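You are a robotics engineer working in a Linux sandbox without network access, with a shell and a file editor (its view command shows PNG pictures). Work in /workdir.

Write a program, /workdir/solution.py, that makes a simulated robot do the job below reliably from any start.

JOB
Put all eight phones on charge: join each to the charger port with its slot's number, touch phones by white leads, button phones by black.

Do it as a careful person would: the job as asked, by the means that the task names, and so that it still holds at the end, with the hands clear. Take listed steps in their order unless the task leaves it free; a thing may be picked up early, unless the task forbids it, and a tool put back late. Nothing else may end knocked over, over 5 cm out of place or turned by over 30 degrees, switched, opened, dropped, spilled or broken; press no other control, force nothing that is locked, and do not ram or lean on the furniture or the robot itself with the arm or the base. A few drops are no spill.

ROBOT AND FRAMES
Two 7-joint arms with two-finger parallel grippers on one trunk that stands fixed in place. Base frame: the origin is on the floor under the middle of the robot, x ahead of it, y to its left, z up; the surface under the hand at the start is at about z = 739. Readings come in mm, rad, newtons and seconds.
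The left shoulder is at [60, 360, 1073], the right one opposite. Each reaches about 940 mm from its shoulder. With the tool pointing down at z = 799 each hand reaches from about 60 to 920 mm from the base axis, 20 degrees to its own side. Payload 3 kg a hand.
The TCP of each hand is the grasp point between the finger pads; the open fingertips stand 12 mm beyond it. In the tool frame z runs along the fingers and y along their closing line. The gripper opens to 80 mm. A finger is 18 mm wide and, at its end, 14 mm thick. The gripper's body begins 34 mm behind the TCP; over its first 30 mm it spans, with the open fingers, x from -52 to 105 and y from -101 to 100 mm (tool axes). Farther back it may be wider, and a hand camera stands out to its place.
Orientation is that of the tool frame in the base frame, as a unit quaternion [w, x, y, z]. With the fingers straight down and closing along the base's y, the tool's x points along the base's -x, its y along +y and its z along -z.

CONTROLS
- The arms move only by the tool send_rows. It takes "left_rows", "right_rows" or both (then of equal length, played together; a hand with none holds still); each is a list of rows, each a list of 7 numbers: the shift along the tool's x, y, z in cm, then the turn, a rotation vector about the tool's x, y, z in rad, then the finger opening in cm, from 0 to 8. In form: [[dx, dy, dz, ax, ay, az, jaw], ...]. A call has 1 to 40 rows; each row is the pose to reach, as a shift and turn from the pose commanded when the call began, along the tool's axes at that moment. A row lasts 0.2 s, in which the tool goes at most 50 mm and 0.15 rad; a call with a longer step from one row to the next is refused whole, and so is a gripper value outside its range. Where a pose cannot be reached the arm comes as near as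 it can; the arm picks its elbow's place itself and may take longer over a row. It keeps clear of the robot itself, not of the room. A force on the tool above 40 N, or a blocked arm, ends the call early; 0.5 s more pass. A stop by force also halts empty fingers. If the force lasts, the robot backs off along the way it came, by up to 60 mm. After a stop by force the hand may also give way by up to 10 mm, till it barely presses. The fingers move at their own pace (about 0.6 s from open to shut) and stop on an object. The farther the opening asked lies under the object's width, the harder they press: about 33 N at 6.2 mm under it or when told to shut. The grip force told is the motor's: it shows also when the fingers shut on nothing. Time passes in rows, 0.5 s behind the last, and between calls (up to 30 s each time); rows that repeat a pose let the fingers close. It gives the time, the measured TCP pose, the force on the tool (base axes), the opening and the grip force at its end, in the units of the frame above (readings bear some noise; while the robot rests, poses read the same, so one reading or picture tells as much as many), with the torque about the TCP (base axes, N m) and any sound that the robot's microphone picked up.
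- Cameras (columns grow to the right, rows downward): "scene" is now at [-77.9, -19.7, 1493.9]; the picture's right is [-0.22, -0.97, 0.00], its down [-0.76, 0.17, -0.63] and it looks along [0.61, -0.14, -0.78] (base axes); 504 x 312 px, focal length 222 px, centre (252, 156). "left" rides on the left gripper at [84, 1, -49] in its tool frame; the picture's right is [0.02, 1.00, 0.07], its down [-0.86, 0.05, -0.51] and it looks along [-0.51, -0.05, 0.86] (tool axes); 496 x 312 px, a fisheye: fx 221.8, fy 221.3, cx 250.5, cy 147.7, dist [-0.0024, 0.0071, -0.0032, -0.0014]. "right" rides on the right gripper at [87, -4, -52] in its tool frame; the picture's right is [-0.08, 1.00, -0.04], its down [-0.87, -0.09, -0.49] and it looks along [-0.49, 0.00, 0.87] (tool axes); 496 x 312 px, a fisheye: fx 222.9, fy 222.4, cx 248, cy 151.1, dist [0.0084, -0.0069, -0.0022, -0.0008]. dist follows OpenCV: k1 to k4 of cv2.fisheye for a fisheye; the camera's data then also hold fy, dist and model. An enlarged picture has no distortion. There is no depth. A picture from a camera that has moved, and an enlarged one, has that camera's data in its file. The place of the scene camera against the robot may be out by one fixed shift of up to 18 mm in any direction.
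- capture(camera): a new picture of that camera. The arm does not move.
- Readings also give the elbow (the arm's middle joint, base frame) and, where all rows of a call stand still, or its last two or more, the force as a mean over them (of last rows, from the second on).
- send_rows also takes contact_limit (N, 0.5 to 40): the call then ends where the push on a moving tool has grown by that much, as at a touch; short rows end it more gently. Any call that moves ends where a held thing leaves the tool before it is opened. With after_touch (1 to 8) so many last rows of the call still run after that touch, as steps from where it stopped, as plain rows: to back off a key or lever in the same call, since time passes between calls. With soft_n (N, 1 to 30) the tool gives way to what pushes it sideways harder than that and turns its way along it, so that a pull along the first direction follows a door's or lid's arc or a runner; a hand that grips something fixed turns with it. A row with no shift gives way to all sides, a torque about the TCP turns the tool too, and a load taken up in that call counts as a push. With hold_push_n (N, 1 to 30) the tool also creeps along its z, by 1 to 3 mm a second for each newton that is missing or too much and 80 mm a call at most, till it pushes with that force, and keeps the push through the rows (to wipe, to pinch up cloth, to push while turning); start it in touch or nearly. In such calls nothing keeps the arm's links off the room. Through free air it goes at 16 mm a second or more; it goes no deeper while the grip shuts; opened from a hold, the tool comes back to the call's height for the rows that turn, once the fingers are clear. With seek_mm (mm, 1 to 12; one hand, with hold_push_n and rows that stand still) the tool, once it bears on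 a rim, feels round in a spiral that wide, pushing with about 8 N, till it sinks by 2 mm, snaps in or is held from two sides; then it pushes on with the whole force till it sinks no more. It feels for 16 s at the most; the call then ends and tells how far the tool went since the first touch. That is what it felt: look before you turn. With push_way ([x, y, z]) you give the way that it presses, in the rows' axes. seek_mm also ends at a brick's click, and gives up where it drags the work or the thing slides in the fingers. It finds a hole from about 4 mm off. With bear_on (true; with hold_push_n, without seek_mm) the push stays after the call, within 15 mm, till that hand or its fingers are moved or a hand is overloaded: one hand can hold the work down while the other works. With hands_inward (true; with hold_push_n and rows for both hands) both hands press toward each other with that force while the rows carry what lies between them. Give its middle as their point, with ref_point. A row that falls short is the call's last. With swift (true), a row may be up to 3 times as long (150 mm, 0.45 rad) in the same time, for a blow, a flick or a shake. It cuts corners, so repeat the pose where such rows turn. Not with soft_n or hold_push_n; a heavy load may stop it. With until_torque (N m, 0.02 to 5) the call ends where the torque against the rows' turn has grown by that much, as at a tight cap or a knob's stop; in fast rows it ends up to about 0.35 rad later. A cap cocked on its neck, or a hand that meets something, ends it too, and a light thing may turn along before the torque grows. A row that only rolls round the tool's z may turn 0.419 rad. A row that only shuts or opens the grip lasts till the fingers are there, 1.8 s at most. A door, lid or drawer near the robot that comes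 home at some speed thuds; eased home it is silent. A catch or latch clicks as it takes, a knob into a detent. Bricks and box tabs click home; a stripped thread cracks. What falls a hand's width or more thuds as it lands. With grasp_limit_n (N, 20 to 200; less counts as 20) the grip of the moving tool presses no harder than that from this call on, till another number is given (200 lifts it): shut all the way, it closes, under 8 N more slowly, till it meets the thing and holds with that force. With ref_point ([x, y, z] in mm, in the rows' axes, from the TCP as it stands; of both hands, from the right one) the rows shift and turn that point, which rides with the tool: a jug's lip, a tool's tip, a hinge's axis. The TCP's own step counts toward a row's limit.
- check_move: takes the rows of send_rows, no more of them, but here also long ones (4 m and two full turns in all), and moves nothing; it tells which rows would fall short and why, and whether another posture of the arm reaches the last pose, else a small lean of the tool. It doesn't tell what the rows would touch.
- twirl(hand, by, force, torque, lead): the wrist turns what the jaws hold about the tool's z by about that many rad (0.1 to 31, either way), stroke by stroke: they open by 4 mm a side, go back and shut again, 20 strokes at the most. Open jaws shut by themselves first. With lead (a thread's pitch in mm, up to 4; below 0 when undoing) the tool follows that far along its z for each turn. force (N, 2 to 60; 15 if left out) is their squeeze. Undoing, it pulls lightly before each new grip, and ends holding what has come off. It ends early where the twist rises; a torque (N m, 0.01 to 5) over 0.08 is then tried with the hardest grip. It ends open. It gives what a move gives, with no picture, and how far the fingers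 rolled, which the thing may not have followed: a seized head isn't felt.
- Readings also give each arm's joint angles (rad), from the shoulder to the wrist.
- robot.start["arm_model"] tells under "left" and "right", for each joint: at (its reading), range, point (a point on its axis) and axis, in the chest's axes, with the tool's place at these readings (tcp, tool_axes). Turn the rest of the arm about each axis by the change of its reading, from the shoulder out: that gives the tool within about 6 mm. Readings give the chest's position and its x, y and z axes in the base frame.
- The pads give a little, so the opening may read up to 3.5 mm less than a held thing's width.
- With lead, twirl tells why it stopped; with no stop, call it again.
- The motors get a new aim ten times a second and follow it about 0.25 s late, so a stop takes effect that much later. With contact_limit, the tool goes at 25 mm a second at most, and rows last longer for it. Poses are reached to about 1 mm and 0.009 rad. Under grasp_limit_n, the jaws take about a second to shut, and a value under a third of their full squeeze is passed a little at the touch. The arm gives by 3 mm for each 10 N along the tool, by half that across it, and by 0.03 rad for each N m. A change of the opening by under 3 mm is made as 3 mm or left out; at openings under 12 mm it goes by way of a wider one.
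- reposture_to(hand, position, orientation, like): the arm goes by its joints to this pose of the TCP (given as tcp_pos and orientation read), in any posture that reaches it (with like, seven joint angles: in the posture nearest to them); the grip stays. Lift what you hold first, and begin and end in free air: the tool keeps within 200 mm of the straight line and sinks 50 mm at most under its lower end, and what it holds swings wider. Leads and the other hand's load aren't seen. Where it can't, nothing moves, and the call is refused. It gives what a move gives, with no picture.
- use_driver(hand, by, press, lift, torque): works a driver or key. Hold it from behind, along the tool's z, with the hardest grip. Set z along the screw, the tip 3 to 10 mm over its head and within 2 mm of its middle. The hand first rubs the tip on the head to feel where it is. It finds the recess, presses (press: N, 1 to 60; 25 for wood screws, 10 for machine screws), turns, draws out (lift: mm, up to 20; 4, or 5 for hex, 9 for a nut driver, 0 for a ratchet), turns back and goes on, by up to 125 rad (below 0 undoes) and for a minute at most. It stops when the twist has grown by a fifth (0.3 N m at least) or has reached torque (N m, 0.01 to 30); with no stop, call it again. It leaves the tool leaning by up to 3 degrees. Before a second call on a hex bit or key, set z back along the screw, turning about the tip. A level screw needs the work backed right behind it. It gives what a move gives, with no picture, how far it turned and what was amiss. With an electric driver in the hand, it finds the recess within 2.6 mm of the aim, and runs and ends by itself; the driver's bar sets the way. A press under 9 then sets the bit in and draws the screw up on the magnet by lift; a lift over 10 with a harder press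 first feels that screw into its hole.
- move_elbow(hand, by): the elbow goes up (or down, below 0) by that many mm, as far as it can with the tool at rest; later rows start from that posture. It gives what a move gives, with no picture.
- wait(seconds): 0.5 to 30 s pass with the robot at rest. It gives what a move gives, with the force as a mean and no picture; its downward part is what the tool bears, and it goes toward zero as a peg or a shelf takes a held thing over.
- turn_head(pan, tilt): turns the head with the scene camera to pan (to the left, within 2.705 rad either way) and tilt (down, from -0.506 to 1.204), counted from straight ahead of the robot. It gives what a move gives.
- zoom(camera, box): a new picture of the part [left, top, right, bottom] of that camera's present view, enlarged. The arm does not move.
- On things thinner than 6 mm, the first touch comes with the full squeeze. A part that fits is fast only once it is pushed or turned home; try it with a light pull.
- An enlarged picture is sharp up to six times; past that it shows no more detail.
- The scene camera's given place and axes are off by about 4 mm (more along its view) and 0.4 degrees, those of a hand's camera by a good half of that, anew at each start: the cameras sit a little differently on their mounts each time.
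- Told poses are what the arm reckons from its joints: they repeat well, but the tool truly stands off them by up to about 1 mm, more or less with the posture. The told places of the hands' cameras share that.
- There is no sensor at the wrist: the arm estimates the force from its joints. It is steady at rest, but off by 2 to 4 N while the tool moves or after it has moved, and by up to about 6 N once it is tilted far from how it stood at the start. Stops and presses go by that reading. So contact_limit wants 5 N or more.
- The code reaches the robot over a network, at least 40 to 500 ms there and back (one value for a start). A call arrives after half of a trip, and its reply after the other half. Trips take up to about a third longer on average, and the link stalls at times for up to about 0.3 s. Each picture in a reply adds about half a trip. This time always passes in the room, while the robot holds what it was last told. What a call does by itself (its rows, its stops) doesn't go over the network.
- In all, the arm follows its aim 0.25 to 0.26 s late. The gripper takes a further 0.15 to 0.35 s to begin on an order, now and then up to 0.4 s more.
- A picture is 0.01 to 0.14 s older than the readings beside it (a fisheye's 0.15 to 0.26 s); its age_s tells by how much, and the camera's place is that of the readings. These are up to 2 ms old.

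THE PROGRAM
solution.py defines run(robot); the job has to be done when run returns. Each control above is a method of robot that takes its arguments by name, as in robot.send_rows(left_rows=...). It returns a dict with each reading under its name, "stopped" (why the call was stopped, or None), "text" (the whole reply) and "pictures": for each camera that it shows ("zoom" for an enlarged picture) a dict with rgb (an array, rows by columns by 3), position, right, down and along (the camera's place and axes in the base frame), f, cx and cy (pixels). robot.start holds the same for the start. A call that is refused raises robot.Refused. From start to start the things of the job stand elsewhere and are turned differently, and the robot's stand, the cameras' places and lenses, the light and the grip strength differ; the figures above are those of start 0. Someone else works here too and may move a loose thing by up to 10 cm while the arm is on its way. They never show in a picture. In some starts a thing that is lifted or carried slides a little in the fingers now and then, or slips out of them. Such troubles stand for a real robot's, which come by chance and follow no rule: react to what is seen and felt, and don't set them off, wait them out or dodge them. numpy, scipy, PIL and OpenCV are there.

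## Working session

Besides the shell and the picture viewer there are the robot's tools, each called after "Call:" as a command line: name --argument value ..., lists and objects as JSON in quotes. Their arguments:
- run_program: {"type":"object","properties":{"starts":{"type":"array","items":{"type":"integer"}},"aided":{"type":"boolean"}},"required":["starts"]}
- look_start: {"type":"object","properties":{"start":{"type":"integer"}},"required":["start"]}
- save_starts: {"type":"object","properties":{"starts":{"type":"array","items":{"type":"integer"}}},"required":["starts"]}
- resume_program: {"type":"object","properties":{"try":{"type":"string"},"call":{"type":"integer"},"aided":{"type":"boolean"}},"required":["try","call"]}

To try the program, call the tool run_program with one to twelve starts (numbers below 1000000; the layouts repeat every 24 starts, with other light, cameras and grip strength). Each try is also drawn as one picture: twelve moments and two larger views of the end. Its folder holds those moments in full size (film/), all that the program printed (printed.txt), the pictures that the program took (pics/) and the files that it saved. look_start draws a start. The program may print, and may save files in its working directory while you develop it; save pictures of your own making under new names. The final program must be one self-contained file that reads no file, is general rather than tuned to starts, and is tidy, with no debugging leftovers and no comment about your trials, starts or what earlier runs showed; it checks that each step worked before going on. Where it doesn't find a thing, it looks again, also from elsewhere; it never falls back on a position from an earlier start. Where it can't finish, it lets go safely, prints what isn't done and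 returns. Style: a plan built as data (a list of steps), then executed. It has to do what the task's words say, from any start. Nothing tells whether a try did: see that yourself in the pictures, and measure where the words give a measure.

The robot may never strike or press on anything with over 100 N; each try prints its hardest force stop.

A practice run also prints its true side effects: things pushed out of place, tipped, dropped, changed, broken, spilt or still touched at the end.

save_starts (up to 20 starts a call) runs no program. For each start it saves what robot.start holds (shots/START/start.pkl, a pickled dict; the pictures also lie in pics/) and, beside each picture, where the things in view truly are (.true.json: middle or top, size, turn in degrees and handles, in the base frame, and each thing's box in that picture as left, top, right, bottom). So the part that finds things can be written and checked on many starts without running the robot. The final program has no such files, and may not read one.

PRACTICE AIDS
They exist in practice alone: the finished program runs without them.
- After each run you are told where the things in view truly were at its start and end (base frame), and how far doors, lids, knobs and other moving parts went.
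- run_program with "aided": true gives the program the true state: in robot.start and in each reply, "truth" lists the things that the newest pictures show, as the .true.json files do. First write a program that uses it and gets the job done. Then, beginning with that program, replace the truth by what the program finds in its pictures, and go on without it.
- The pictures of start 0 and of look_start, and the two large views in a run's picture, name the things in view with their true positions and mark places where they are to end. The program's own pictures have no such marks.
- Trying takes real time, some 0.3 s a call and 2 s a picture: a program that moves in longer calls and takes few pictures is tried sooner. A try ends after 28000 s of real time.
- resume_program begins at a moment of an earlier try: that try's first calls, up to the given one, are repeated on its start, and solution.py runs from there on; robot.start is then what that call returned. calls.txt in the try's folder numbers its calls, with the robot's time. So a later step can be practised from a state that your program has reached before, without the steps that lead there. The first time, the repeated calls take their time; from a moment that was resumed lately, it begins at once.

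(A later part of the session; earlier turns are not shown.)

Call:
run_program --starts '[0,1,2,4,5,6,7,8,10,11,12,13]'

```text
start 0: the program ran to its end; ended at 2514 s after 1541 calls; force stops 0; side effects: none; picture: runs/019_start0/film.png
truly, at the start (base frame, mm): charging lead middle [549.0, 139.0, 741.0]; charger plug middle [525.0, 31.0, 744.0], turned 178.0 degrees; phone plug middle [567.0, 31.0, 743.0], turned 178.0 degrees; charging lead middle [744.0, 25.0, 741.0]; charging lead middle [480.0, -530.0, 742.0]; charger plug middle [473.0, -418.0, 744.0], turned -2.0 degrees; phone plug middle [511.0, -426.0, 743.0], turned -5.0 degrees; charging lead middle [573.0, -573.0, 741.0]; charger plug middle [541.0, -467.0, 744.0], turned 6.0 degrees; phone plug middle [583.0, -464.0, 743.0], turned 6.0 degrees; charging lead middle [382.0, 99.0, 742.0]; charger plug middle [357.0, -9.0, 744.0], turned 178.0 degrees; phone plug middle [399.0, -13.0, 744.0], turned 178.0 degrees; charging lead middle [344.0, 8.0, 741.0]; charger plug middle [359.0, -102.0, 744.0], turned -161.0 degrees; phone plug middle [399.0, -91.0, 744.0], turned -161.0 degrees
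truly, at the end (base frame, mm): charging lead middle [571.0, -194.0, 877.0]; charger plug middle [462.0, -172.0, 781.0], turned 85.0 degrees; phone plug middle [615.0, -279.0, 913.0], turned -96.0 degrees; charging lead middle [596.0, 170.0, 741.0]; charger plug middle [548.0, 82.0, 744.0], turned 169.0 degrees; phone plug middle [579.0, 67.0, 743.0], turned -173.0 degrees; charging lead middle [369.0, -451.0, 743.0]; charger plug middle [426.0, -539.0, 744.0], turned -156.0 degrees; phone plug middle [416.0, -552.0, 743.0], turned -149.0 degrees; charging lead middle [395.0, -289.0, 768.0]; charger plug middle [458.0, -202.0, 781.0], turned 83.0 degrees; phone plug middle [316.0, -437.0, 746.0], turned 150.0 degrees; charging lead middle [374.0, 82.0, 742.0]; charger plug middle [422.0, -18.0, 744.0], turned -145.0 degrees; phone plug middle [393.0, -21.0, 744.0], turned 179.0 degrees; charging lead middle [516.0, -320.0, 844.0]
Not done: connect 8 -1
Not done: connect 6 1
Not done: connect 5 1
Not done: connect 4 -1
Not done: connect 2 1
Not done: connect 1 1

start 1: the program ran to its end; ended at 2848 s after 2089 calls; force stops 3, the hardest at 63 N; side effects: none; picture: runs/019_start1/film.png
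truly, at the start (base frame, mm): charging lead middle [444.0, 23.0, 751.0]; charger plug middle [474.0, -92.0, 752.0], turned -158.0 degrees; phone plug middle [513.0, -51.0, 752.0], turned -161.0 degrees; charging lead middle [627.0, 1.0, 750.0]; phone plug middle [700.0, -80.0, 752.0], turned -149.0 degrees; charging lead middle [526.0, -615.0, 750.0]; charger plug middle [498.0, -508.0, 752.0], turned 4.0 degrees; phone plug middle [540.0, -506.0, 752.0], turned 4.0 degrees; charging lead middle [678.0, -606.0, 750.0]; charger plug middle [644.0, -501.0, 752.0], turned 7.0 degrees; phone plug middle [686.0, -497.0, 752.0], turned 7.0 degrees; charging lead middle [324.0, -30.0, 750.0]; charger plug middle [293.0, -136.0, 752.0], turned 175.0 degrees; phone plug middle [335.0, -142.0, 753.0], turned 175.0 degrees; charging lead middle [416.0, 43.0, 751.0]; charger plug middle [387.0, -63.0, 752.0], turned 172.0 degrees
truly, at the end (base frame, mm): charging lead middle [442.0, -106.0, 782.0]; charger plug middle [443.0, -179.0, 790.0], turned 94.0 degrees; phone plug middle [374.0, 19.0, 757.0], turned 132.0 degrees; charging lead middle [565.0, -207.0, 864.0]; charger plug middle [445.0, -209.0, 790.0], turned 94.0 degrees; phone plug middle [611.0, -230.0, 922.0], turned -85.0 degrees; charging lead middle [541.0, -349.0, 885.0]; charger plug middle [448.0, -269.0, 790.0], turned 95.0 degrees; phone plug middle [622.0, -405.0, 922.0], turned 94.0 degrees; charging lead middle [538.0, -275.0, 887.0]; charger plug middle [447.0, -240.0, 790.0], turned 94.0 degrees; phone plug middle [616.0, -317.0, 922.0], turned 94.0 degrees; charging lead middle [428.0, -87.0, 760.0]; charger plug middle [380.0, -21.0, 756.0], turned 38.0 degrees; phone plug middle [311.0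, -69.0, 754.0], turned 42.0 degrees; charging lead middle [452.0, -199.0, 792.0]
Not done: connect 7 -1
Not done: connect 6 1
Not done: connect 5 1
Not done: connect 1 1

start 2: the program ran to its end; ended at 3761 s after 2727 calls; force stops 0; side effects: none; picture: runs/019_start2/film.png
truly, at the start (base frame, mm): charging lead middle [497.0, 367.0, 745.0]; charger plug middle [460.0, 262.0, 747.0], turned 171.0 degrees; phone plug middle [501.0, 257.0, 747.0], turned 171.0 degrees; charging lead middle [619.0, 374.0, 745.0]; charger plug middle [572.0, 273.0, 747.0], turned 166.0 degrees; phone plug middle [613.0, 265.0, 747.0], turned 166.0 degrees; charging lead middle [529.0, -320.0, 745.0]; charger plug middle [520.0, -210.0, 747.0], turned -6.0 degrees; phone plug middle [562.0, -216.0, 747.0], turned -6.0 degrees; charging lead middle [765.0, -154.0, 745.0]; charger plug middle [707.0, -66.0, 747.0], turned 33.0 degrees; phone plug middle [743.0, -44.0, 747.0], turned 33.0 degrees; charging lead middle [311.0, 308.0, 745.0]; charger plug middle [299.0, 198.0, 747.0], turned -175.0 degrees; phone plug middle [341.0, 199.0, 748.0], turned -175.0 degrees; charging lead middle [376.0, 310.0, 745.0]
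truly, at the end (base frame, mm): charging lead middle [564.0, 88.0, 865.0]; charger plug middle [454.0, 77.0, 785.0], turned 97.0 degrees; phone plug middle [619.0, 66.0, 917.0], turned -83.0 degrees; charging lead middle [553.0, 157.0, 865.0]; charger plug middle [450.0, 108.0, 786.0], turned 97.0 degrees; phone plug middle [609.0, 154.0, 917.0], turned 96.0 degrees; charging lead middle [581.0, -15.0, 891.0]; charger plug middle [460.0, 18.0, 785.0], turned 97.0 degrees; phone plug middle [640.0, -107.0, 917.0], turned -82.0 degrees; charging lead middle [397.0, 109.0, 774.0]; charger plug middle [457.0, 48.0, 785.0], turned 97.0 degrees; phone plug middle [373.0, 275.0, 749.0], turned 24.0 degrees; charging lead middle [309.0, 305.0, 745.0]; charger plug middle [298.0, 198.0, 747.0], turned -175.0 degrees; phone plug middle [327.0, 192.0, 748.0], turned -176.0 degrees; charging lead middle [416.0, 66.0, 771.0]
Not done: connect 8 -1
Not done: connect 6 1
Not done: connect 5 1
Not done: connect 3 -1

start 4: the program ran to its end; ended at 1907 s after 1573 calls; force stops 0; side effects: none; picture: runs/019_start4/film.png
truly, at the start (base frame, mm): charging lead middle [615.0, 222.0, 752.0]; charger plug middle [603.0, 113.0, 754.0], turned -175.0 degrees; phone plug middle [645.0, 117.0, 753.0], turned -175.0 degrees; charging lead middle [732.0, 190.0, 752.0]; charger plug middle [737.0, 79.0, 754.0], turned -166.0 degrees; phone plug middle [778.0, 90.0, 753.0], turned -166.0 degrees; charging lead middle [540.0, -476.0, 752.0]; charger plug middle [543.0, -365.0, 754.0], turned -13.0 degrees; phone plug middle [584.0, -376.0, 753.0], turned -13.0 degrees; charging lead middle [743.0, -417.0, 752.0]; charging lead middle [432.0, 185.0,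 752.0]; charger plug middle [414.0, 75.0, 754.0], turned -178.0 degrees; phone plug middle [457.0, 74.0, 754.0], turned -178.0 degrees; charging lead middle [537.0, 157.0, 752.0]; charger plug middle [522.0, 47.0, 754.0], turned -177.0 degrees; phone plug middle [564.0, 47.0, 754.0], turned -177.0 degrees
truly, at the end (base frame, mm): charging lead middle [659.0, -90.0, 869.0]; charger plug middle [536.0, -87.0, 792.0], turned 86.0 degrees; phone plug middle [737.0, -115.0, 831.0], turned -126.0 degrees; charging lead middle [658.0, -19.0, 872.0]; charger plug middle [538.0, -55.0, 792.0], turned 86.0 degrees; phone plug middle [703.0, -39.0, 923.0], turned -94.0 degrees; charging lead middle [621.0, -235.0, 885.0]; charger plug middle [532.0, -146.0, 791.0], turned 87.0 degrees; phone plug middle [686.0, -303.0, 923.0], turned 85.0 degrees; charging lead middle [642.0, -144.0, 904.0]; charger plug middle [534.0, -116.0, 791.0], turned 86.0 degrees; phone plug middle [692.0, -216.0, 923.0], turned 86.0 degrees; charging lead middle [607.0, -59.0, 816.0]; charger plug middle [530.0, -176.0, 792.0], turned 88.0 degrees; phone plug middle [643.0, 65.0, 757.0], turned -118.0 degrees; charging lead middle [534.0, -74.0, 792.0]
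Not done: connect 8 -1
Not done: connect 7 -1
Not done: connect 6 1
Not done: connect 5 1
Not done: connect 2 1

start 5: the program ran to its end; ended at 1610 s after 1355 calls; force stops 3, the hardest at 40 N; side effects: none; picture: runs/019_start5/film.png
truly, at the start (base frame, mm): charging lead middle [508.0, 172.0, 742.0]; charger plug middle [473.0, 67.0, 744.0], turned 173.0 degrees; phone plug middle [515.0, 63.0, 744.0], turned 173.0 degrees; charging lead middle [719.0, 45.0, 742.0]; phone plug middle [697.0, -64.0, 744.0], turned 152.0 degrees; charging lead middle [440.0, -542.0, 742.0]; charger plug middle [437.0, -431.0, 744.0], turned -9.0 degrees; phone plug middle [478.0, -439.0, 744.0], turned -9.0 degrees; charging lead middle [621.0, -499.0, 742.0]; charger plug middle [592.0, -392.0, 744.0], turned 4.0 degrees; phone plug middle [634.0, -391.0, 744.0], turned 4.0 degrees; charging lead middle [358.0, 123.0, 742.0]; charger plug middle [327.0, 17.0, 744.0], turned 174.0 degrees; phone plug middle [368.0, 10.0, 745.0], turned 174.0 degrees; charging lead middle [413.0, 234.0, 742.0]; charger plug middle [425.0, 124.0, 744.0], turned -163.0 degrees
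truly, at the end (base frame, mm): charging lead middle [547.0, -90.0, 868.0]; charger plug middle [435.0, -79.0, 782.0], turned 84.0 degrees; phone plug middle [594.0, -127.0, 914.0], turned 84.0 degrees; charging lead middle [719.0, 45.0, 742.0]; charging lead middle [518.0, -220.0, 861.0]; charger plug middle [427.0, -140.0, 782.0], turned 84.0 degrees; phone plug middle [620.0, -240.0, 847.0], turned -129.0 degrees; charging lead middle [312.0, -163.0, 762.0]; charger plug middle [431.0, -111.0, 783.0], turned 84.0 degrees; charging lead middle [391.0, -67.0, 773.0]; charger plug middle [425.0, -170.0, 782.0], turned 85.0 degrees; phone plug middle [371.0, 99.0, 745.0], turned -3.0 degrees; charging lead middle [389.0, -85.0, 768.0]; charger plug middle [422.0, -199.0, 782.0], turned 86.0 degrees; phone plug middle [344.0, 89.0, 745.0], turned 12.0 degrees; charging lead middle [490.0, -315.0, 839.0]
Not done: connect 6 1
Not done: connect 5 1
Not done: connect 4 -1
Not done: connect 3 -1
Not done: connect 1 1

start 6: the program ran to its end; ended at 1891 s after 1208 calls; force stops 0; side effects: none; picture: runs/019_start6/film.png
truly, at the start (base frame, mm): charging lead middle [554.0, 267.0, 751.0]; charger plug middle [516.0, 163.0, 753.0], turned 171.0 degrees; phone plug middle [558.0, 158.0, 752.0], turned 171.0 degrees; charging lead middle [698.0, 140.0, 751.0]; phone plug middle [729.0, 35.0, 752.0], turned -174.0 degrees; charging lead middle [525.0, -428.0, 751.0]; charger plug middle [495.0, -321.0, 753.0], turned 5.0 degrees; phone plug middle [537.0, -319.0, 752.0], turned 5.0 degrees; charging lead middle [718.0, -437.0, 751.0]; charger plug middle [696.0, -329.0, 753.0], turned 0.0 degrees; phone plug middle [738.0, -330.0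, 752.0], turned 0.0 degrees; charging lead middle [405.0, 196.0, 751.0]; charger plug middle [385.0, 91.0, 753.0], turned 172.0 degrees; phone plug middle [427.0, 82.0, 753.0], turned 172.0 degrees; charging lead middle [475.0, 289.0, 751.0]; charger plug middle [435.0, 186.0, 753.0], turned 170.0 degrees
truly, at the end (base frame, mm): charging lead middle [578.0, -9.0, 895.0]; charger plug middle [473.0, -2.0, 790.0], turned 87.0 degrees; phone plug middle [636.0, -40.0, 922.0], turned 87.0 degrees; charging lead middle [401.0, 0.0, 788.0]; charger plug middle [511.0, -47.0, 765.0], turned 7.0 degrees; phone plug middle [355.0, -117.0, 753.0], turned -5.0 degrees; charging lead middle [562.0, -150.0, 879.0]; charger plug middle [471.0, -62.0, 791.0], turned 88.0 degrees; phone plug middle [628.0, -216.0, 922.0], turned 90.0 degrees; charging lead middle [547.0, -91.0, 894.0]; charger plug middle [472.0, -32.0, 791.0], turned 88.0 degrees; phone plug middle [632.0, -127.0, 924.0], turned 87.0 degrees; charging lead middle [442.0, 1.0, 778.0]; charger plug middle [468.0, -121.0, 791.0], turned 88.0 degrees; phone plug middle [431.0, 178.0, 753.0], turned -5.0 degrees; charging lead middle [553.0, -14.0, 851.0]
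Not done: connect 8 -1
Not done: connect 6 1
Not done: connect 1 1

start 7: the program ran to its end; ended at 2662 s after 1871 calls; force stops 0; side effects: none; picture: runs/019_start7/film.png
truly, at the start (base frame, mm): charging lead middle [546.0, 241.0, 736.0]; charger plug middle [507.0, 137.0, 739.0], turned 170.0 degrees; phone plug middle [548.0, 131.0, 738.0], turned 170.0 degrees; charging lead middle [652.0, 233.0, 736.0]; charger plug middle [634.0, 124.0, 739.0], turned -178.0 degrees; phone plug middle [676.0, 126.0, 738.0], turned -178.0 degrees; charging lead middle [467.0, -419.0, 736.0]; charger plug middle [454.0, -309.0, 739.0], turned -4.0 degrees; phone plug middle [496.0, -314.0, 738.0], turned -4.0 degrees; charging lead middle [551.0, -505.0, 736.0]; charger plug middle [523.0, -398.0, 739.0], turned 4.0 degrees; phone plug middle [565.0, -396.0, 738.0], turned 4.0 degrees; charging lead middle [384.0, 295.0, 737.0]; charger plug middle [353.0, 198.0, 739.0], turned 168.0 degrees; phone plug middle [394.0, 187.0, 739.0], turned 168.0 degrees; charging lead middle [393.0, 108.0, 737.0]
truly, at the end (base frame, mm): charging lead middle [552.0, -50.0, 886.0]; charger plug middle [452.0, -38.0, 776.0], turned 84.0 degrees; phone plug middle [612.0, -85.0, 908.0], turned 84.0 degrees; charging lead middle [557.0, 7.0, 877.0]; charger plug middle [455.0, -7.0, 776.0], turned 84.0 degrees; phone plug middle [620.0, 3.0, 909.0], turned -96.0 degrees; charging lead middle [535.0, -193.0, 855.0]; charger plug middle [445.0, -98.0, 776.0], turned 84.0 degrees; phone plug middle [593.0, -260.0, 908.0], turned 84.0 degrees; charging lead middle [406.0, 10.0, 767.0]; charger plug middle [449.0, -68.0, 776.0], turned 83.0 degrees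; phone plug middle [423.0, 173.0, 739.0], turned -169.0 degrees; charging lead middle [511.0, -89.0, 830.0]; charger plug middle [439.0, -158.0, 777.0], turned 84.0 degrees; phone plug middle [540.0, -78.0, 871.0], turned 173.0 degrees; charging lead middle [517.0, -82.0, 852.0]
Not done: connect 7 -1
Not done: connect 3 -1

start 8: the program ran to its end; ended at 2412 s after 1950 calls; force stops 0; side effects: ch phone0 tipped; picture: runs/019_start8/film.png
truly, at the start (base frame, mm): charging lead middle [523.0, 267.0, 747.0]; charger plug middle [487.0, 162.0, 750.0], turned 172.0 degrees; phone plug middle [529.0, 158.0, 749.0], turned 172.0 degrees; charging lead middle [704.0, 299.0, 747.0]; charger plug middle [642.0, 212.0, 750.0], turned 147.0 degrees; phone plug middle [678.0, 190.0, 749.0], turned 147.0 degrees; charging lead middle [546.0, -364.0, 747.0]; charger plug middle [498.0, -265.0, 750.0], turned 15.0 degrees; phone plug middle [539.0, -255.0, 749.0], turned 15.0 degrees; charging lead middle [747.0, -250.0, 750.0]; charger plug middle [694.0, -165.0, 750.0], turned 39.0 degrees; phone plug middle [727.0, -140.0, 749.0], turned 39.0 degrees; charging lead middle [284.0, 187.0, 746.0]; charger plug middle [320.0, 82.0, 750.0], turned -150.0 degrees; phone plug middle [357.0, 101.0, 750.0], turned -150.0 degrees; charging lead middle [358.0, 274.0, 748.0]
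truly, at the end (base frame, mm): charging lead middle [565.0, 39.0, 888.0]; charger plug middle [462.0, 33.0, 787.0], turned 91.0 degrees; phone plug middle [627.0, 1.0, 921.0], turned 90.0 degrees; charging lead middle [575.0, 103.0, 804.0]; charger plug middle [462.0, 64.0, 787.0], turned 90.0 degrees; phone plug middle [678.0, 74.0, 760.0], turned -99.0 degrees; charging lead middle [562.0, -103.0, 877.0]; charger plug middle [463.0, -27.0, 787.0], turned 92.0 degrees; phone plug middle [628.0, -172.0, 920.0], turned 91.0 degrees; charging lead middle [541.0, 34.0, 859.0]; charger plug middle [463.0, 4.0, 787.0], turned 90.0 degrees; phone plug middle [614.0, 67.0, 824.0], turned -64.0 degrees; charging lead middle [518.0, 38.0, 839.0]; charger plug middle [463.0, -57.0, 788.0], turned 91.0 degrees; phone plug middle [555.0, 91.0, 882.0], turned 88.0 degrees; charging lead middle [557.0, -42.0, 854.0]
Not done: connect 3 -1
Not done: connect 1 1

start 10: the program ran to its end; ended at 1231 s after 817 calls; force stops 0; side effects: none; picture: runs/019_start10/film.png
truly, at the start (base frame, mm): charging lead middle [529.0, 305.0, 740.0]; charger plug middle [502.0, 197.0, 742.0], turned 177.0 degrees; phone plug middle [544.0, 196.0, 741.0], turned 177.0 degrees; charging lead middle [756.0, 160.0, 740.0]; phone plug middle [751.0, 48.0, 741.0], turned 152.0 degrees; charging lead middle [558.0, -411.0, 740.0]; charger plug middle [549.0, -299.0, 742.0], turned 3.0 degrees; phone plug middle [569.0, -308.0, 741.0], turned 1.0 degrees; charging lead middle [630.0, -384.0, 740.0]; charger plug middle [614.0, -274.0, 742.0], turned -2.0 degrees; phone plug middle [656.0, -277.0, 741.0], turned -2.0 degrees; charging lead middle [376.0, 297.0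, 741.0]; charger plug middle [335.0, 192.0, 742.0], turned 172.0 degrees; phone plug middle [376.0, 186.0, 742.0], turned 169.0 degrees; charging lead middle [385.0, 200.0, 740.0]; charger plug middle [378.0, 84.0, 742.0], turned -171.0 degrees
truly, at the end (base frame, mm): charging lead middle [588.0, 21.0, 876.0]; charger plug middle [479.0, 22.0, 779.0], turned 91.0 degrees; phone plug middle [644.0, -5.0, 911.0], turned 91.0 degrees; charging lead middle [756.0, 160.0, 740.0]; phone plug middle [751.0, 48.0, 741.0], turned 152.0 degrees; charging lead middle [558.0, -411.0, 740.0]; charger plug middle [549.0, -300.0, 742.0], turned 2.0 degrees; phone plug middle [568.0, -308.0, 741.0], turned 4.0 degrees; charging lead middle [567.0, -123.0, 879.0]; charger plug middle [480.0, -37.0, 779.0], turned 91.0 degrees; phone plug middle [648.0, -181.0, 911.0], turned 92.0 degrees; charging lead middle [564.0, 18.0, 836.0]; charger plug middle [481.0, -68.0, 780.0], turned 92.0 degrees; phone plug middle [569.0, 81.0, 874.0], turned 90.0 degrees; charging lead middle [479.0, 34.0, 782.0]; charger plug middle [482.0, -98.0, 779.0], turned 93.0 degrees
Not done: connect 6 1
Not done: connect 3 -1
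Not done: connect 1 1

start 11: the program ran to its end; ended at 2532 s after 1760 calls; force stops 2, the hardest at 69 N; side effects: none; picture: runs/019_start11/film.png
truly, at the start (base frame, mm): charging lead middle [545.0, 282.0, 741.0]; charger plug middle [532.0, 172.0, 743.0], turned -176.0 degrees; phone plug middle [574.0, 177.0, 743.0], turned -176.0 degrees; charging lead middle [772.0, 296.0, 741.0]; charger plug middle [731.0, 200.0, 743.0], turned 155.0 degrees; phone plug middle [770.0, 184.0, 743.0], turned 155.0 degrees; charging lead middle [635.0, -436.0, 741.0]; charger plug middle [590.0, -335.0, 743.0], turned 13.0 degrees; phone plug middle [632.0, -326.0, 743.0], turned 13.0 degrees; charging lead middle [740.0, -403.0, 741.0]; charger plug middle [749.0, -293.0, 743.0], turned -15.0 degrees; phone plug middle [789.0, -305.0, 743.0], turned -15.0 degrees; charging lead middle [401.0, 183.0, 741.0]; charger plug middle [366.0, 76.0, 743.0], turned 173.0 degrees; phone plug middle [408.0, 71.0, 743.0], turned 173.0 degrees; charging lead middle [463.0, 229.0, 741.0]
truly, at the end (base frame, mm): charging lead middle [643.0, -21.0, 875.0]; charger plug middle [528.0, -26.0, 781.0], turned 96.0 degrees; phone plug middle [700.0, -96.0, 913.0], turned -83.0 degrees; charging lead middle [627.0, 25.0, 885.0]; charger plug middle [525.0, 5.0, 781.0], turned 96.0 degrees; phone plug middle [691.0, -8.0, 914.0], turned 96.0 degrees; charging lead middle [369.0, 221.0, 756.0]; charger plug middle [429.0, 312.0, 749.0], turned -22.0 degrees; phone plug middle [461.0, 117.0, 750.0], turned -69.0 degrees; charging lead middle [422.0, -245.0, 745.0]; charger plug middle [573.0, -245.0, 750.0], turned -76.0 degrees; phone plug middle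 [412.0, -365.0, 743.0], turned -136.0 degrees; charging lead middle [592.0, -29.0, 842.0]; charger plug middle [537.0, -114.0, 781.0], turned 97.0 degrees; phone plug middle [619.0, -16.0, 876.0], turned -83.0 degrees; charging lead middle [631.0, -323.0, 745.0]
Not done: connect 8 -1
Not done: connect 7 -1
Not done: connect 5 1
Not done: connect 4 -1
Not done: connect 1 1

start 12: the program ran to its end; ended at 1318 s after 1059 calls; force stops 0; side effects: none; picture: runs/019_start12/film.png
truly, at the start (base frame, mm): charging lead middle [577.0, 214.0, 736.0]; charger plug middle [547.0, 107.0, 739.0], turned 175.0 degrees; phone plug middle [589.0, 105.0, 738.0], turned 175.0 degrees; charging lead middle [742.0, 192.0, 736.0]; charger plug middle [705.0, 88.0, 739.0], turned 171.0 degrees; phone plug middle [746.0, 82.0, 738.0], turned 171.0 degrees; charging lead middle [500.0, -434.0, 736.0]; charger plug middle [507.0, -324.0, 739.0], turned -15.0 degrees; phone plug middle [548.0, -336.0, 738.0], turned -15.0 degrees; charging lead middle [687.0, -367.0, 736.0]; phone plug middle [738.0, -271.0, 738.0], turned -17.0 degrees; charging lead middle [438.0, 195.0, 737.0]; charger plug middle [387.0, 97.0, 739.0], turned 163.0 degrees; phone plug middle [426.0, 82.0, 739.0], turned 163.0 degrees; charging lead middle [509.0, 245.0, 737.0]; charger plug middle [460.0, 146.0, 739.0], turned 165.0 degrees
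truly, at the end (base frame, mm): charging lead middle [547.0, 37.0, 777.0]; charger plug middle [501.0, -85.0, 776.0], turned 85.0 degrees; phone plug middle [501.0, 200.0, 738.0], turned -158.0 degrees; charging lead middle [581.0, -115.0, 896.0]; charger plug middle [504.0, -55.0, 776.0], turned 82.0 degrees; phone plug middle [665.0, -103.0, 908.0], turned -97.0 degrees; charging lead middle [459.0, -192.0, 765.0]; charger plug middle [498.0, -115.0, 776.0], turned 83.0 degrees; phone plug middle [420.0, -341.0, 739.0], turned 162.0 degrees; charging lead middle [486.0, 108.0, 748.0]; charger plug middle [471.0, 176.0, 743.0], turned -100.0 degrees; phone plug middle [488.0, 196.0, 740.0], turned 22.0 degrees; charging lead middle [566.0, -100.0, 837.0]; charger plug middle [491.0, -174.0, 776.0], turned 84.0 degrees; phone plug middle [593.0, -96.0, 871.0], turned -95.0 degrees; charging lead middle [559.0, -56.0, 828.0]
Not done: connect 7 -1
Not done: connect 4 -1
Not done: connect 3 -1
Not done: connect 1 1

start 13: the program ran to its end; ended at 2075 s after 1578 calls; force stops 7, the hardest at 68 N; side effects: none; picture: runs/019_start13/film.png
truly, at the start (base frame, mm): charging lead middle [605.0, 113.0, 740.0]; charger plug middle [606.0, 1.0, 740.0], turned -168.0 degrees; phone plug middle [646.0, 11.0, 740.0], turned -166.0 degrees; charging lead middle [751.0, 119.0, 738.0]; charger plug middle [767.0, 9.0, 740.0], turned -161.0 degrees; phone plug middle [807.0, 24.0, 740.0], turned -161.0 degrees; charging lead middle [564.0, -484.0, 739.0]; charger plug middle [574.0, -373.0, 740.0], turned -22.0 degrees; phone plug middle [613.0, -390.0, 740.0], turned -22.0 degrees; charging lead middle [717.0, -542.0, 738.0]; charger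 plug middle [729.0, -432.0, 740.0], turned -17.0 degrees; phone plug middle [769.0, -446.0, 740.0], turned -17.0 degrees; charging lead middle [500.0, 31.0, 738.0]; charger plug middle [431.0, -56.0, 740.0], turned 152.0 degrees; phone plug middle [467.0, -77.0, 741.0], turned 152.0 degrees; charging lead middle [560.0, 145.0, 739.0]
truly, at the end (base frame, mm): charging lead middle [567.0, 6.0, 771.0]; charger plug middle [556.0, -109.0, 778.0], turned 87.0 degrees; phone plug middle [517.0, 141.0, 744.0], turned 49.0 degrees; charging lead middle [751.0, 119.0, 738.0]; charger plug middle [767.0, 9.0, 740.0], turned -161.0 degrees; phone plug middle [807.0, 24.0, 740.0], turned -161.0 degrees; charging lead middle [641.0, -264.0, 859.0]; charger plug middle [552.0, -169.0, 778.0], turned 87.0 degrees; phone plug middle [706.0, -326.0, 910.0], turned 86.0 degrees; charging lead middle [519.0, -67.0, 770.0]; charger plug middle [554.0, -138.0, 778.0], turned 86.0 degrees; phone plug middle [513.0, 80.0, 742.0], turned -125.0 degrees; charging lead middle [635.0, -267.0, 835.0]; charger plug middle [546.0, -258.0, 778.0], turned 87.0 degrees; phone plug middle [639.0, -234.0, 872.0], turned 176.0 degrees; charging lead middle [613.0, -150.0, 842.0]
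Not done: connect 3 -1
Not done: connect 2 1
Not done: connect 1 1
```

```bash
cd /workdir && cp -r parts parts_019 && sed -i "s/\[:26\])/[:15])/" dev/sum.py && python dev/sum.py 019 | sed -E 's/(#[0-9])@([0-9]+)/\1@\2/g' | python -c "
import sys,re
for l in sys.stdin:
    seen=set();o=[]
    for w in l.split(' '):
        m=re.match(r'#(\d)@',w)
        if m and m.group(1) in seen: continue
        if m: seen.add(m.group(1))
        o.append(w)
    print(' '.join(o),end='')
"
```

```text
0 (2508s): #8@34 C !113:lead's free end !141:lead's free end !169:lead's free end #7@169 STOPPED@193 HEARD@193 PUT@193 !195:hand was stoppe m HEARD@227+ m m !343:plug is not whe C s rock P2 #6@474 m !493:fingers met som m !515:fingers met som m !538:fingers met som #5@540 m !560:fingers met som m !583:fingers met som m !606:fingers met som #4@608 C s s s s !785:lead's free end s s s s !904:lead's free end s s s s !1011:lead's free end #3@1011 C3 s s s s !1203:lead's free end s s s rock P #2@1350 s m !1407:fingers met som m !1429:fingers met som m !1453:fingers met som #1@1455 m !1478:fingers met som m !1500:fingers met som m !1518:fingers met som
1 (2841s): #8@35 C s P #7@159 rock C s s s s !321:lead's free end s rock PRESS@433 PUT@449 !451:plug does not s STOPPED@452 HEARD@452 !452:right arm met s #6@452 HEARD@453 C !538:plug is not whe !569:plug is not whe !600:plug is not whe #5@602 m m s m m STOPPED@793 PUT@793 HEARD@794 !799:hand was stoppe m !827:fingers do not  s FORCE@889 m C !1006:lead's free end #4@1006 C s rock P #3@1131 rock C s STOPPED@1215 s s s !1334:lead's free end !1353:fingers met som REFUSED@1385 P #2@1403 m rock C7 !1546:fingers met som s !1608:fingers met som s P3 #1@1687 s !1725:fingers met som m m m m !1872:fingers do not  rock C s s s s !2069:lead's free end
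2 (3756s): #8@39 SHORT@78+++++++++++++++++++ PUT@125 !133:plug does not g m rock PUT@237 !245:plug does not g m !262:fingers met som #7@264 m !281:fingers met som C rock P #6@383 C s !479:no hand has roo s !503:fingers met som s s s !591:fingers met som #5@593 REFUSED@604 SHORT@605 REFUSED@606 SHORT@607 REFUSED@608 SHORT@609 REFUSED@610 SHORT@611 REFUSED@614 CANNOT@615 REFUSED@617 CANNOT@618 REFUSED@620 SHORT@621 REFUSED@622 SHORT@623 REFUSED@624 SHORT@625 REFUSED@626 SHORT@627 REFUSED@628 SHORT@629 REFUSED@630 SHORT@631 REFUSED@632 SHORT@633 REFUSED@634 SHORT@635 REFUSED@638 CANNOT@639 REFUSED@641 CANNOT@642 REFUSED@644 SHORT@645 REFUSED@647 CANNOT@648 REFUSED@650 CANNOT@651 REFUSED@653 SHORT@654 REFUSED@655 SHORT@656 REFUSED@657 SHORT@658 REFUSED@659 SHORT@660 REFUSED@661 SHORT@662 REFUSED@663 SHORT@664 REFUSED@665 SHORT@666 REFUSED@667 SHORT@668 REFUSED@671 CANNOT@672 REFUSED@674 SHORT@675 REFUSED@676 SHORT@677 REFUSED@678 SHORT@679 REFUSED@680 SHORT@681 REFUSED@682 SHORT@683 REFUSED@684 SHORT@685 REFUSED@686 SHORT@687 REFUSED@688 SHORT@689 REFUSED@691 SHORT@692 REFUSED@693+ SHORT@696 REFUSED@697 SHORT@698 REFUSED@699 SHORT@700 REFUSED@703 SHORT@704 REFUSED@705 SHORT@706 REFUSED@707 SHORT@708 REFUSED@709 SHORT@710 REFUSED@711 SHORT@712 REFUSED@713 SHORT@714 REFUSED@715 SHORT@716 REFUSED@717 SHORT@718 REFUSED@720 SHORT@721 REFUSED@722 SHORT@723 REFUSED@724 SHORT@725 REFUSED@726 SHORT@727 REFUSED@731 SHORT@732 REFUSED@734 SHORT@735 REFUSED@736 SHORT@737 REFUSED@738 SHORT@739 REFUSED@740 SHORT@741 REFUSED@742 SHORT@743 REFUSED@744 SHORT@745 REFUSED@746 SHORT@747 REFUSED@750 SHORT@751 REFUSED@752 SHORT@753 REFUSED@754 SHORT@755 REFUSED@756 SHORT@757 REFUSED@759 SHORT@760 REFUSED@761 SHORT@762 REFUSED@763 SHORT@764 REFUSED@765 SHORT@766 REFUSED@767 SHORT@768 REFUSED@769 SHORT@770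 REFUSED@771 SHORT@772 REFUSED@773 SHORT@774 REFUSED@777 SHORT@778 REFUSED@779 SHORT@780 REFUSED@781 SHORT@782 REFUSED@783 SHORT@784 REFUSED@786 CANNOT@787 REFUSED@789 CANNOT@790 REFUSED@792 CANNOT@793 REFUSED@795 CANNOT@796 REFUSED@798 CANNOT@799 REFUSED@801 CANNOT@802 REFUSED@804 CANNOT@805 REFUSED@807 CANNOT@808 REFUSED@810 CANNOT@811 REFUSED@813 CANNOT@814 REFUSED@816 CANNOT@817 REFUSED@819 CANNOT@820 REFUSED@822 SHORT@823 REFUSED@824 SHORT@825 REFUSED@826 SHORT@827 REFUSED@828 SHORT@829 REFUSED@830 SHORT@831 REFUSED@832 SHORT@833 REFUSED@834 SHORT@835 REFUSED@836 SHORT@837 REFUSED@840 SHORT@841 REFUSED@843 SHORT@844 REFUSED@845 SHORT@846 REFUSED@847 SHORT@848 REFUSED@850 SHORT@851 REFUSED@853 SHORT@854 REFUSED@855 SHORT@856 REFUSED@857 SHORT@858 REFUSED@860 SHORT@861 REFUSED@863 SHORT@864 REFUSED@865 SHORT@866 REFUSED@867 SHORT@868 REFUSED@871 SHORT@872 REFUSED@874 SHORT@875 REFUSED@876 SHORT@877 REFUSED@878 SHORT@879 REFUSED@881 SHORT@882 REFUSED@883 SHORT@884 REFUSED@885 SHORT@886 REFUSED@887 SHORT@888 REFUSED@889 SHORT@890 REFUSED@891 SHORT@892 REFUSED@893 SHORT@894 REFUSED@895 SHORT@896 REFUSED@900 SHORT@901 REFUSED@902 SHORT@903 REFUSED@904 SHORT@905 REFUSED@906 SHORT@907 REFUSED@910 SHORT@911 REFUSED@913 SHORT@914 REFUSED@915 SHORT@916 REFUSED@917 SHORT@918 REFUSED@919 SHORT@920 REFUSED@921 SHORT@922 REFUSED@923 SHORT@924 REFUSED@925 SHORT@926 REFUSED@929 SHORT@930 REFUSED@932 SHORT@933 REFUSED@934 SHORT@935 REFUSED@936 SHORT@937 REFUSED@940 SHORT@941 REFUSED@942 SHORT@943 REFUSED@944 SHORT@945 REFUSED@946 SHORT@947 REFUSED@948 SHORT@949 REFUSED@950 SHORT@951 REFUSED@952 SHORT@953 REFUSED@954 SHORT@955 REFUSED@958 SHORT@959 REFUSED@960 SHORT@961 REFUSED@962 SHORT@963 REFUSED@964 SHORT@965 REFUSED@966 SHORT@967 REFUSED@968 SHORT@969 REFUSED@970 SHORT@971 REFUSED@972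 SHORT@973 REFUSED@975 SHORT@976 REFUSED@977 SHORT@978 REFUSED@979 SHORT@980 REFUSED@981 SHORT@982 REFUSED@985 SHORT@986 REFUSED@988 SHORT@989 REFUSED@990 SHORT@991 REFUSED@992 SHORT@993 REFUSED@994 SHORT@995 REFUSED@996 SHORT@997 REFUSED@998 SHORT@999 REFUSED@1000 SHORT@1001 REFUSED@1004 SHORT@1005 REFUSED@1006 SHORT@1007 REFUSED@1008 SHORT@1009 REFUSED@1010 SHORT@1011 REFUSED@1013 SHORT@1014 REFUSED@1016 SHORT@1017 REFUSED@1018 SHORT@1019 REFUSED@1020 SHORT@1021 REFUSED@1022 SHORT@1023 REFUSED@1024 SHORT@1025 REFUSED@1026 SHORT@1027 REFUSED@1028 SHORT@1029 REFUSED@1032 CANNOT@1033 REFUSED@1035 CANNOT@1036 REFUSED@1038 CANNOT@1039 REFUSED@1041 CANNOT@1042 REFUSED@1044 CANNOT@1045 REFUSED@1047 CANNOT@1048 REFUSED@1050 CANNOT@1051 REFUSED@1053 CANNOT@1054 REFUSED@1056 CANNOT@1057 REFUSED@1059 CANNOT@1060 REFUSED@1062 CANNOT@1063 REFUSED@1065 CANNOT@1066 REFUSED@1068 CANNOT@1069 REFUSED@1071 CANNOT@1072 REFUSED@1074 CANNOT@1075 REFUSED@1077 SHORT@1078 REFUSED@1079 SHORT@1080 REFUSED@1081 SHORT@1082 REFUSED@1083 SHORT@1084 REFUSED@1087 CANNOT@1088 REFUSED@1090 SHORT@1091 REFUSED@1093 SHORT@1094 REFUSED@1095 SHORT@1096 REFUSED@1097 SHORT@1098 REFUSED@1099 SHORT@1100 REFUSED@1101 SHORT@1102 REFUSED@1103 SHORT@1104 REFUSED@1105 SHORT@1106 REFUSED@1109 CANNOT@1110 REFUSED@1112 CANNOT@1113 REFUSED@1115 CANNOT@1116 REFUSED@1118 CANNOT@1119 REFUSED@1121 CANNOT@1122 REFUSED@1124 CANNOT@1125 REFUSED@1127 CANNOT@1128 REFUSED@1130 SHORT@1131 REFUSED@1132 SHORT@1133 REFUSED@1134 SHORT@1135 REFUSED@1136 SHORT@1137 REFUSED@1140 CANNOT@1141 REFUSED@1143 CANNOT@1144 REFUSED@1146 CANNOT@1147 REFUSED@1149 CANNOT@1150 REFUSED@1152 CANNOT@1153 REFUSED@1155 CANNOT@1156 REFUSED@1158 SHORT@1159 REFUSED@1160 SHORT@1161 REFUSED@1162 SHORT@1163 REFUSED@1164 SHORT@1165 REFUSED@1168 CANNOT@1169 REFUSED@1171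 CANNOT@1172 REFUSED@1174 CANNOT@1175 REFUSED@1177 SHORT@1178 REFUSED@1179 SHORT@1180 REFUSED@1181 SHORT@1182 REFUSED@1183 SHORT@1184 REFUSED@1188 SHORT@1189 REFUSED@1191 CANNOT@1192 REFUSED@1194 SHORT@1195 REFUSED@1196 SHORT@1197 REFUSED@1198 SHORT@1199 REFUSED@1200 SHORT@1201 REFUSED@1204 CANNOT@1205 REFUSED@1207 SHORT@1208 REFUSED@1209 SHORT@1210 REFUSED@1211 SHORT@1212 REFUSED@1213 SHORT@1214 REFUSED@1217 CANNOT@1218 REFUSED@1220 SHORT@1221 REFUSED@1222 SHORT@1223 REFUSED@1224 SHORT@1225 REFUSED@1226 SHORT@1227 REFUSED@1230 CANNOT@1231 REFUSED@1233 CANNOT@1234 REFUSED@1236 CANNOT@1237 REFUSED@1239 CANNOT@1240 REFUSED@1242 CANNOT@1243 REFUSED@1245 CANNOT@1246 REFUSED@1248 CANNOT@1249 REFUSED@1251 CANNOT@1252 REFUSED@1254 SHORT@1255 REFUSED@1256 SHORT@1257 REFUSED@1258 SHORT@1259 REFUSED@1260 SHORT@1261 REFUSED@1264 CANNOT@1265 REFUSED@1267 CANNOT@1268 REFUSED@1270 CANNOT@1271 REFUSED@1273 CANNOT@1274 REFUSED@1276 SHORT@1277 REFUSED@1279 SHORT@1280 REFUSED@1281 SHORT@1282 REFUSED@1283 SHORT@1284 m !1297:fingers met som REFUSED@1309 SHORT@1310 REFUSED@1311 SHORT@1312 REFUSED@1313 SHORT@1314 REFUSED@1315 SHORT@1316 REFUSED@1318+ SHORT@1321 REFUSED@1323 CANNOT@1324 REFUSED@1326 CANNOT@1327 REFUSED@1329 CANNOT@1330 REFUSED@1332 CANNOT@1333 REFUSED@1335 SHORT@1336 REFUSED@1338 SHORT@1339 REFUSED@1340 SHORT@1341 REFUSED@1342 SHORT@1343 REFUSED@1344 SHORT@1345 REFUSED@1346 SHORT@1347 REFUSED@1348 SHORT@1349 REFUSED@1350 SHORT@1351 REFUSED@1354 CANNOT@1355 REFUSED@1357 CANNOT@1358 REFUSED@1360 SHORT@1361 REFUSED@1362 SHORT@1363 REFUSED@1364 SHORT@1365 REFUSED@1366 SHORT@1367 REFUSED@1370 SHORT@1371 REFUSED@1372 SHORT@1373 REFUSED@1374 SHORT@1375 REFUSED@1376 SHORT@1377 REFUSED@1379 SHORT@1380 REFUSED@1381 SHORT@1382 REFUSED@1383 SHORT@1384 REFUSED@1385 SHORT@1386 REFUSED@1387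 SHORT@1388 REFUSED@1389 SHORT@1390 REFUSED@1391 SHORT@1392 REFUSED@1393 SHORT@1394 REFUSED@1397 CANNOT@1398 REFUSED@1400 SHORT@1401 REFUSED@1403 SHORT@1404 REFUSED@1405 SHORT@1406 REFUSED@1407 SHORT@1408 REFUSED@1409 SHORT@1410 REFUSED@1411 SHORT@1412 REFUSED@1413 SHORT@1414 REFUSED@1415 SHORT@1416 REFUSED@1419 SHORT@1420 REFUSED@1421 SHORT@1422 REFUSED@1423 SHORT@1424 REFUSED@1425 SHORT@1426 REFUSED@1428 CANNOT@1429 REFUSED@1431 SHORT@1432 REFUSED@1433 SHORT@1434 REFUSED@1435 SHORT@1436 REFUSED@1437 SHORT@1438 REFUSED@1441 SHORT@1442 REFUSED@1443 SHORT@1444 REFUSED@1445 SHORT@1446 REFUSED@1447 SHORT@1448 REFUSED@1450 SHORT@1451 REFUSED@1453 SHORT@1454 REFUSED@1455 SHORT@1456 REFUSED@1457 SHORT@1458 REFUSED@1460 SHORT@1461 REFUSED@1462 SHORT@1463 REFUSED@1464 SHORT@1465 REFUSED@1466 SHORT@1467 REFUSED@1468 SHORT@1469 REFUSED@1470 SHORT@1471 REFUSED@1472 SHORT@1473 REFUSED@1474 SHORT@1475 REFUSED@1476 SHORT@1477 REFUSED@1478 SHORT@1479 REFUSED@1480 SHORT@1481 REFUSED@1482 SHORT@1483 REFUSED@1484 SHORT@1485 REFUSED@1486 SHORT@1487 REFUSED@1488 SHORT@1489 REFUSED@1490 SHORT@1491 REFUSED@1494 SHORT@1495 REFUSED@1496 SHORT@1497 REFUSED@1498 SHORT@1499 REFUSED@1500 SHORT@1501 REFUSED@1502 SHORT@1503 REFUSED@1504 SHORT@1505 REFUSED@1506 SHORT@1507 REFUSED@1508 SHORT@1509 REFUSED@1512 SHORT@1513 REFUSED@1514 SHORT@1515 REFUSED@1516 SHORT@1517 REFUSED@1518 SHORT@1519 REFUSED@1521 SHORT@1522 REFUSED@1523 SHORT@1524 REFUSED@1525 SHORT@1526 REFUSED@1527 SHORT@1528 REFUSED@1529 SHORT@1530 REFUSED@1531 SHORT@1532 REFUSED@1533 SHORT@1534 REFUSED@1535 SHORT@1536 REFUSED@1537 SHORT@1538 REFUSED@1539 SHORT@1540 REFUSED@1541 SHORT@1542 REFUSED@1543 SHORT@1544 REFUSED@1547 SHORT@1548 REFUSED@1549 SHORT@1550 REFUSED@1551 SHORT@1552 REFUSED@1553 SHORT@1554 REFUSED@1555 SHORT@1556 REFUSED@1557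 SHORT@1558 REFUSED@1559 SHORT@1560 REFUSED@1561 SHORT@1562 m !1574:fingers met som REFUSED@1585 CANNOT@1586 REFUSED@1588 SHORT@1589 REFUSED@1590 SHORT@1591 REFUSED@1592 SHORT@1593 REFUSED@1594 SHORT@1595 REFUSED@1598 CANNOT@1599 REFUSED@1601 CANNOT@1602 REFUSED@1604 CANNOT@1605 REFUSED@1607 CANNOT@1608 REFUSED@1610 SHORT@1611 REFUSED@1612 SHORT@1613 REFUSED@1614 SHORT@1615 REFUSED@1616 SHORT@1617 REFUSED@1620 CANNOT@1621 REFUSED@1623 CANNOT@1624 REFUSED@1626 SHORT@1627 REFUSED@1628 SHORT@1629 REFUSED@1630 SHORT@1631 REFUSED@1632 SHORT@1633 REFUSED@1636 CANNOT@1637 REFUSED@1639 CANNOT@1640 REFUSED@1642 SHORT@1643 REFUSED@1644 SHORT@1645 REFUSED@1646 SHORT@1647 REFUSED@1648 SHORT@1649 REFUSED@1652 CANNOT@1653 REFUSED@1655 CANNOT@1656 REFUSED@1658 CANNOT@1659 REFUSED@1661 CANNOT@1662 m !1675:fingers met som #4@1677 m C4 s rock P2 #3@1853 m C s REFUSED@1968 CANNOT@1969 REFUSED@1971 s s PUT@2101 !2110:plug does not g s REFUSED@2153 s REFUSED@2167 s REFUSED@2213 s !2227:lead's free end s REFUSED@2256 !2274:plug is not whe #2@2276 C s s s REFUSED@2401 s !2443:lead's free end s s s REFUSED@2527 P8 #1@2609 C P2
4 (1904s): #8@34 C s s s !167:fingers met som s !185:fingers met som s !204:fingers met som #7@206 m C s rock PRESS@383 PUT@399 !401:plug does not s !426:lead's free end !452:lead's free end #6@452 C s s !549:fingers met som s !569:fingers met som s !589:fingers met som #5@591 m C s rock PRESS@784 PUT@800 !802:plug does not s s STOPPED@831 PUT@831 !833:hand was stoppe s !847:fingers do not  #4@849 C s P8 #3@1006 m C s s s P #2@1222 C rock PRESS@1335 PUT@1348 !1350:plug does not s !1376:lead's free end !1402:lead's free end #1@1402 rock C s P5
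5 (1606s): #8@39 rock C4 s CANNOT@118 rock P #7@185 C P2 #6@289 C s s s !460:lead's free end !486:lead's free end !512:lead's free end #5@512 !549:plug is not whe m STOPPED@587 !587:fingers met som s C s STOPPED@735 s !755:fingers met som #4@757 C5 s rock PRESS@943 PUT@956 !958:plug does not s !985:lead's free end !1011:lead's free end #3@1011 STOPPED@1027 m C2 !1143:lead's free end !1169:lead's free end !1195:lead's free end #2@1195 C P #1@1290 m STOPPED@1301 !1301:fingers met som m !1316:fingers met som m !1331:fingers met som
6 (1886s): #8@39 C rock PRESS@166 PUT@182 !184:plug does not s !209:lead's free end !235:lead's free end #7@235 C rock PRESS@345 #6@359 C5 !436:lead's free end !462:lead's free end !488:lead's free end #5@488 s m C rock PRESS@688 #4@701 C2 s P #3@826 m C s P #2@975 C P #1@1068 m !1129:no hand has roo !1157:no loose white  !1185:no hand has roo
7 (2658s): #8@39 m rock C rock P #7@180 m !200:fingers met som m !224:fingers met som m m m m m REFUSED@451+ !470:no black lead c #6@470 C rock P2 #5@575 m s s rock C6 s P2 #4@925 C s rock P2 #3@1062 C s s s s !1265:lead's free end s s s s !1430:lead's free end s s s s !1603:lead's free end #2@1603 C P4 #1@1714 CANNOT@1723 C rock P8
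8 (2409s): #8@39 C s P #7@165 rock C s s s s !333:lead's free end s s s s !441:lead's free end P #6@487 C s P2 #5@618 C P #4@714 C s P2 #3@843 m C s !978:lead's free end s s s s !1151:lead's free end s REFUSED@1222 CANNOT@1223 REFUSED@1226 CANNOT@1227 REFUSED@1229 CANNOT@1230 s s s !1333:lead's free end #2@1333 C s P5 #1@1485 m C rock PUT@1670 HEARD@1672 !1677:plug does not g s rock PRESS@1752 PUT@1765 !1767:plug does not s s REFUSED@1834 CANNOT@1835 REFUSED@1837 CANNOT@1838 REFUSED@1840 CANNOT@1841 s rock PRESS@1915 PUT@1928 !1930:plug does not s
10 (1225s): #8@39 C P #7@136 C P #6@230 C s !337:lead's free end !363:lead's free end !389:lead's free end #5@389 C P #4@485 C s P #3@604 m !620:fingers met som m !638:fingers met som m !657:fingers met som #2@659 C P #1@754 m !765:fingers met som m STOPPED@778+ !779:fingers met som m STOPPED@792+ !793:fingers met som
11 (2529s): #8@39 rock STOPPED@88+ PUT@90 !92:fingers do not  PUT@179 !187:plug does not g m !211:fingers met som #7@213 m !237:fingers met som m m !320:fingers met som m !340:fingers met som #6@342 rock C s rock P #5@473 m !487:fingers do not  m !522:fingers met som m !557:fingers met som #4@559 rock C s s s s !721:lead's free end s s s s !832:lead's free end s s s s !937:lead's free end #3@937 m m m C s s s rock P4 #2@1259 m STOPPED@1270 !1270:fingers met som m m C P6 #1@1449 s s s STOPPED@1629 HEARD@1629 PUT@1629 !1631:hand was stoppe s STOPPED@1684 HEARD@1684 PUT@1684 !1686:hand was stoppe s FORCE@1732 STOPPED@1733 HEARD@1733 PUT@1733 !1738:hand was stoppe
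12 (1314s): #8@34 C P #7@129 m !148:fingers do not  m !170:fingers do not  m !192:fingers do not  #6@194 C s rock P #5@320 C P #4@415 C s !485:fingers met som s !507:fingers met som s !531:fingers met som #3@533 m C s s s !707:fingers met som s !728:fingers met som s !746:fingers met som #2@748 C3 P9 #1@892 s !938:fingers met som s !987:fingers met som s !1035:fingers met som
13 (2071s): #8@34 m C rock P4 #7@204 m rock C2 rock P2 #6@392 m C P #5@532 s rock C P #4@690 C s P2 #3@816 rock C s PUT@989 !997:plug does not g rock PUT@1125 !1133:plug does not g !1160:lead's free end #2@1160 C s s s s !1351:lead's free end s STOPPED@1369 PUT@1370 !1372:fingers do not  s STOPPED@1390 s s s !1496:lead's free end #1@1496 STOPPED@1513 !1515:fingers met som STOPPED@1534+ !1535:fingers met som STOPPED@1553+ !1554:fingers met som
```

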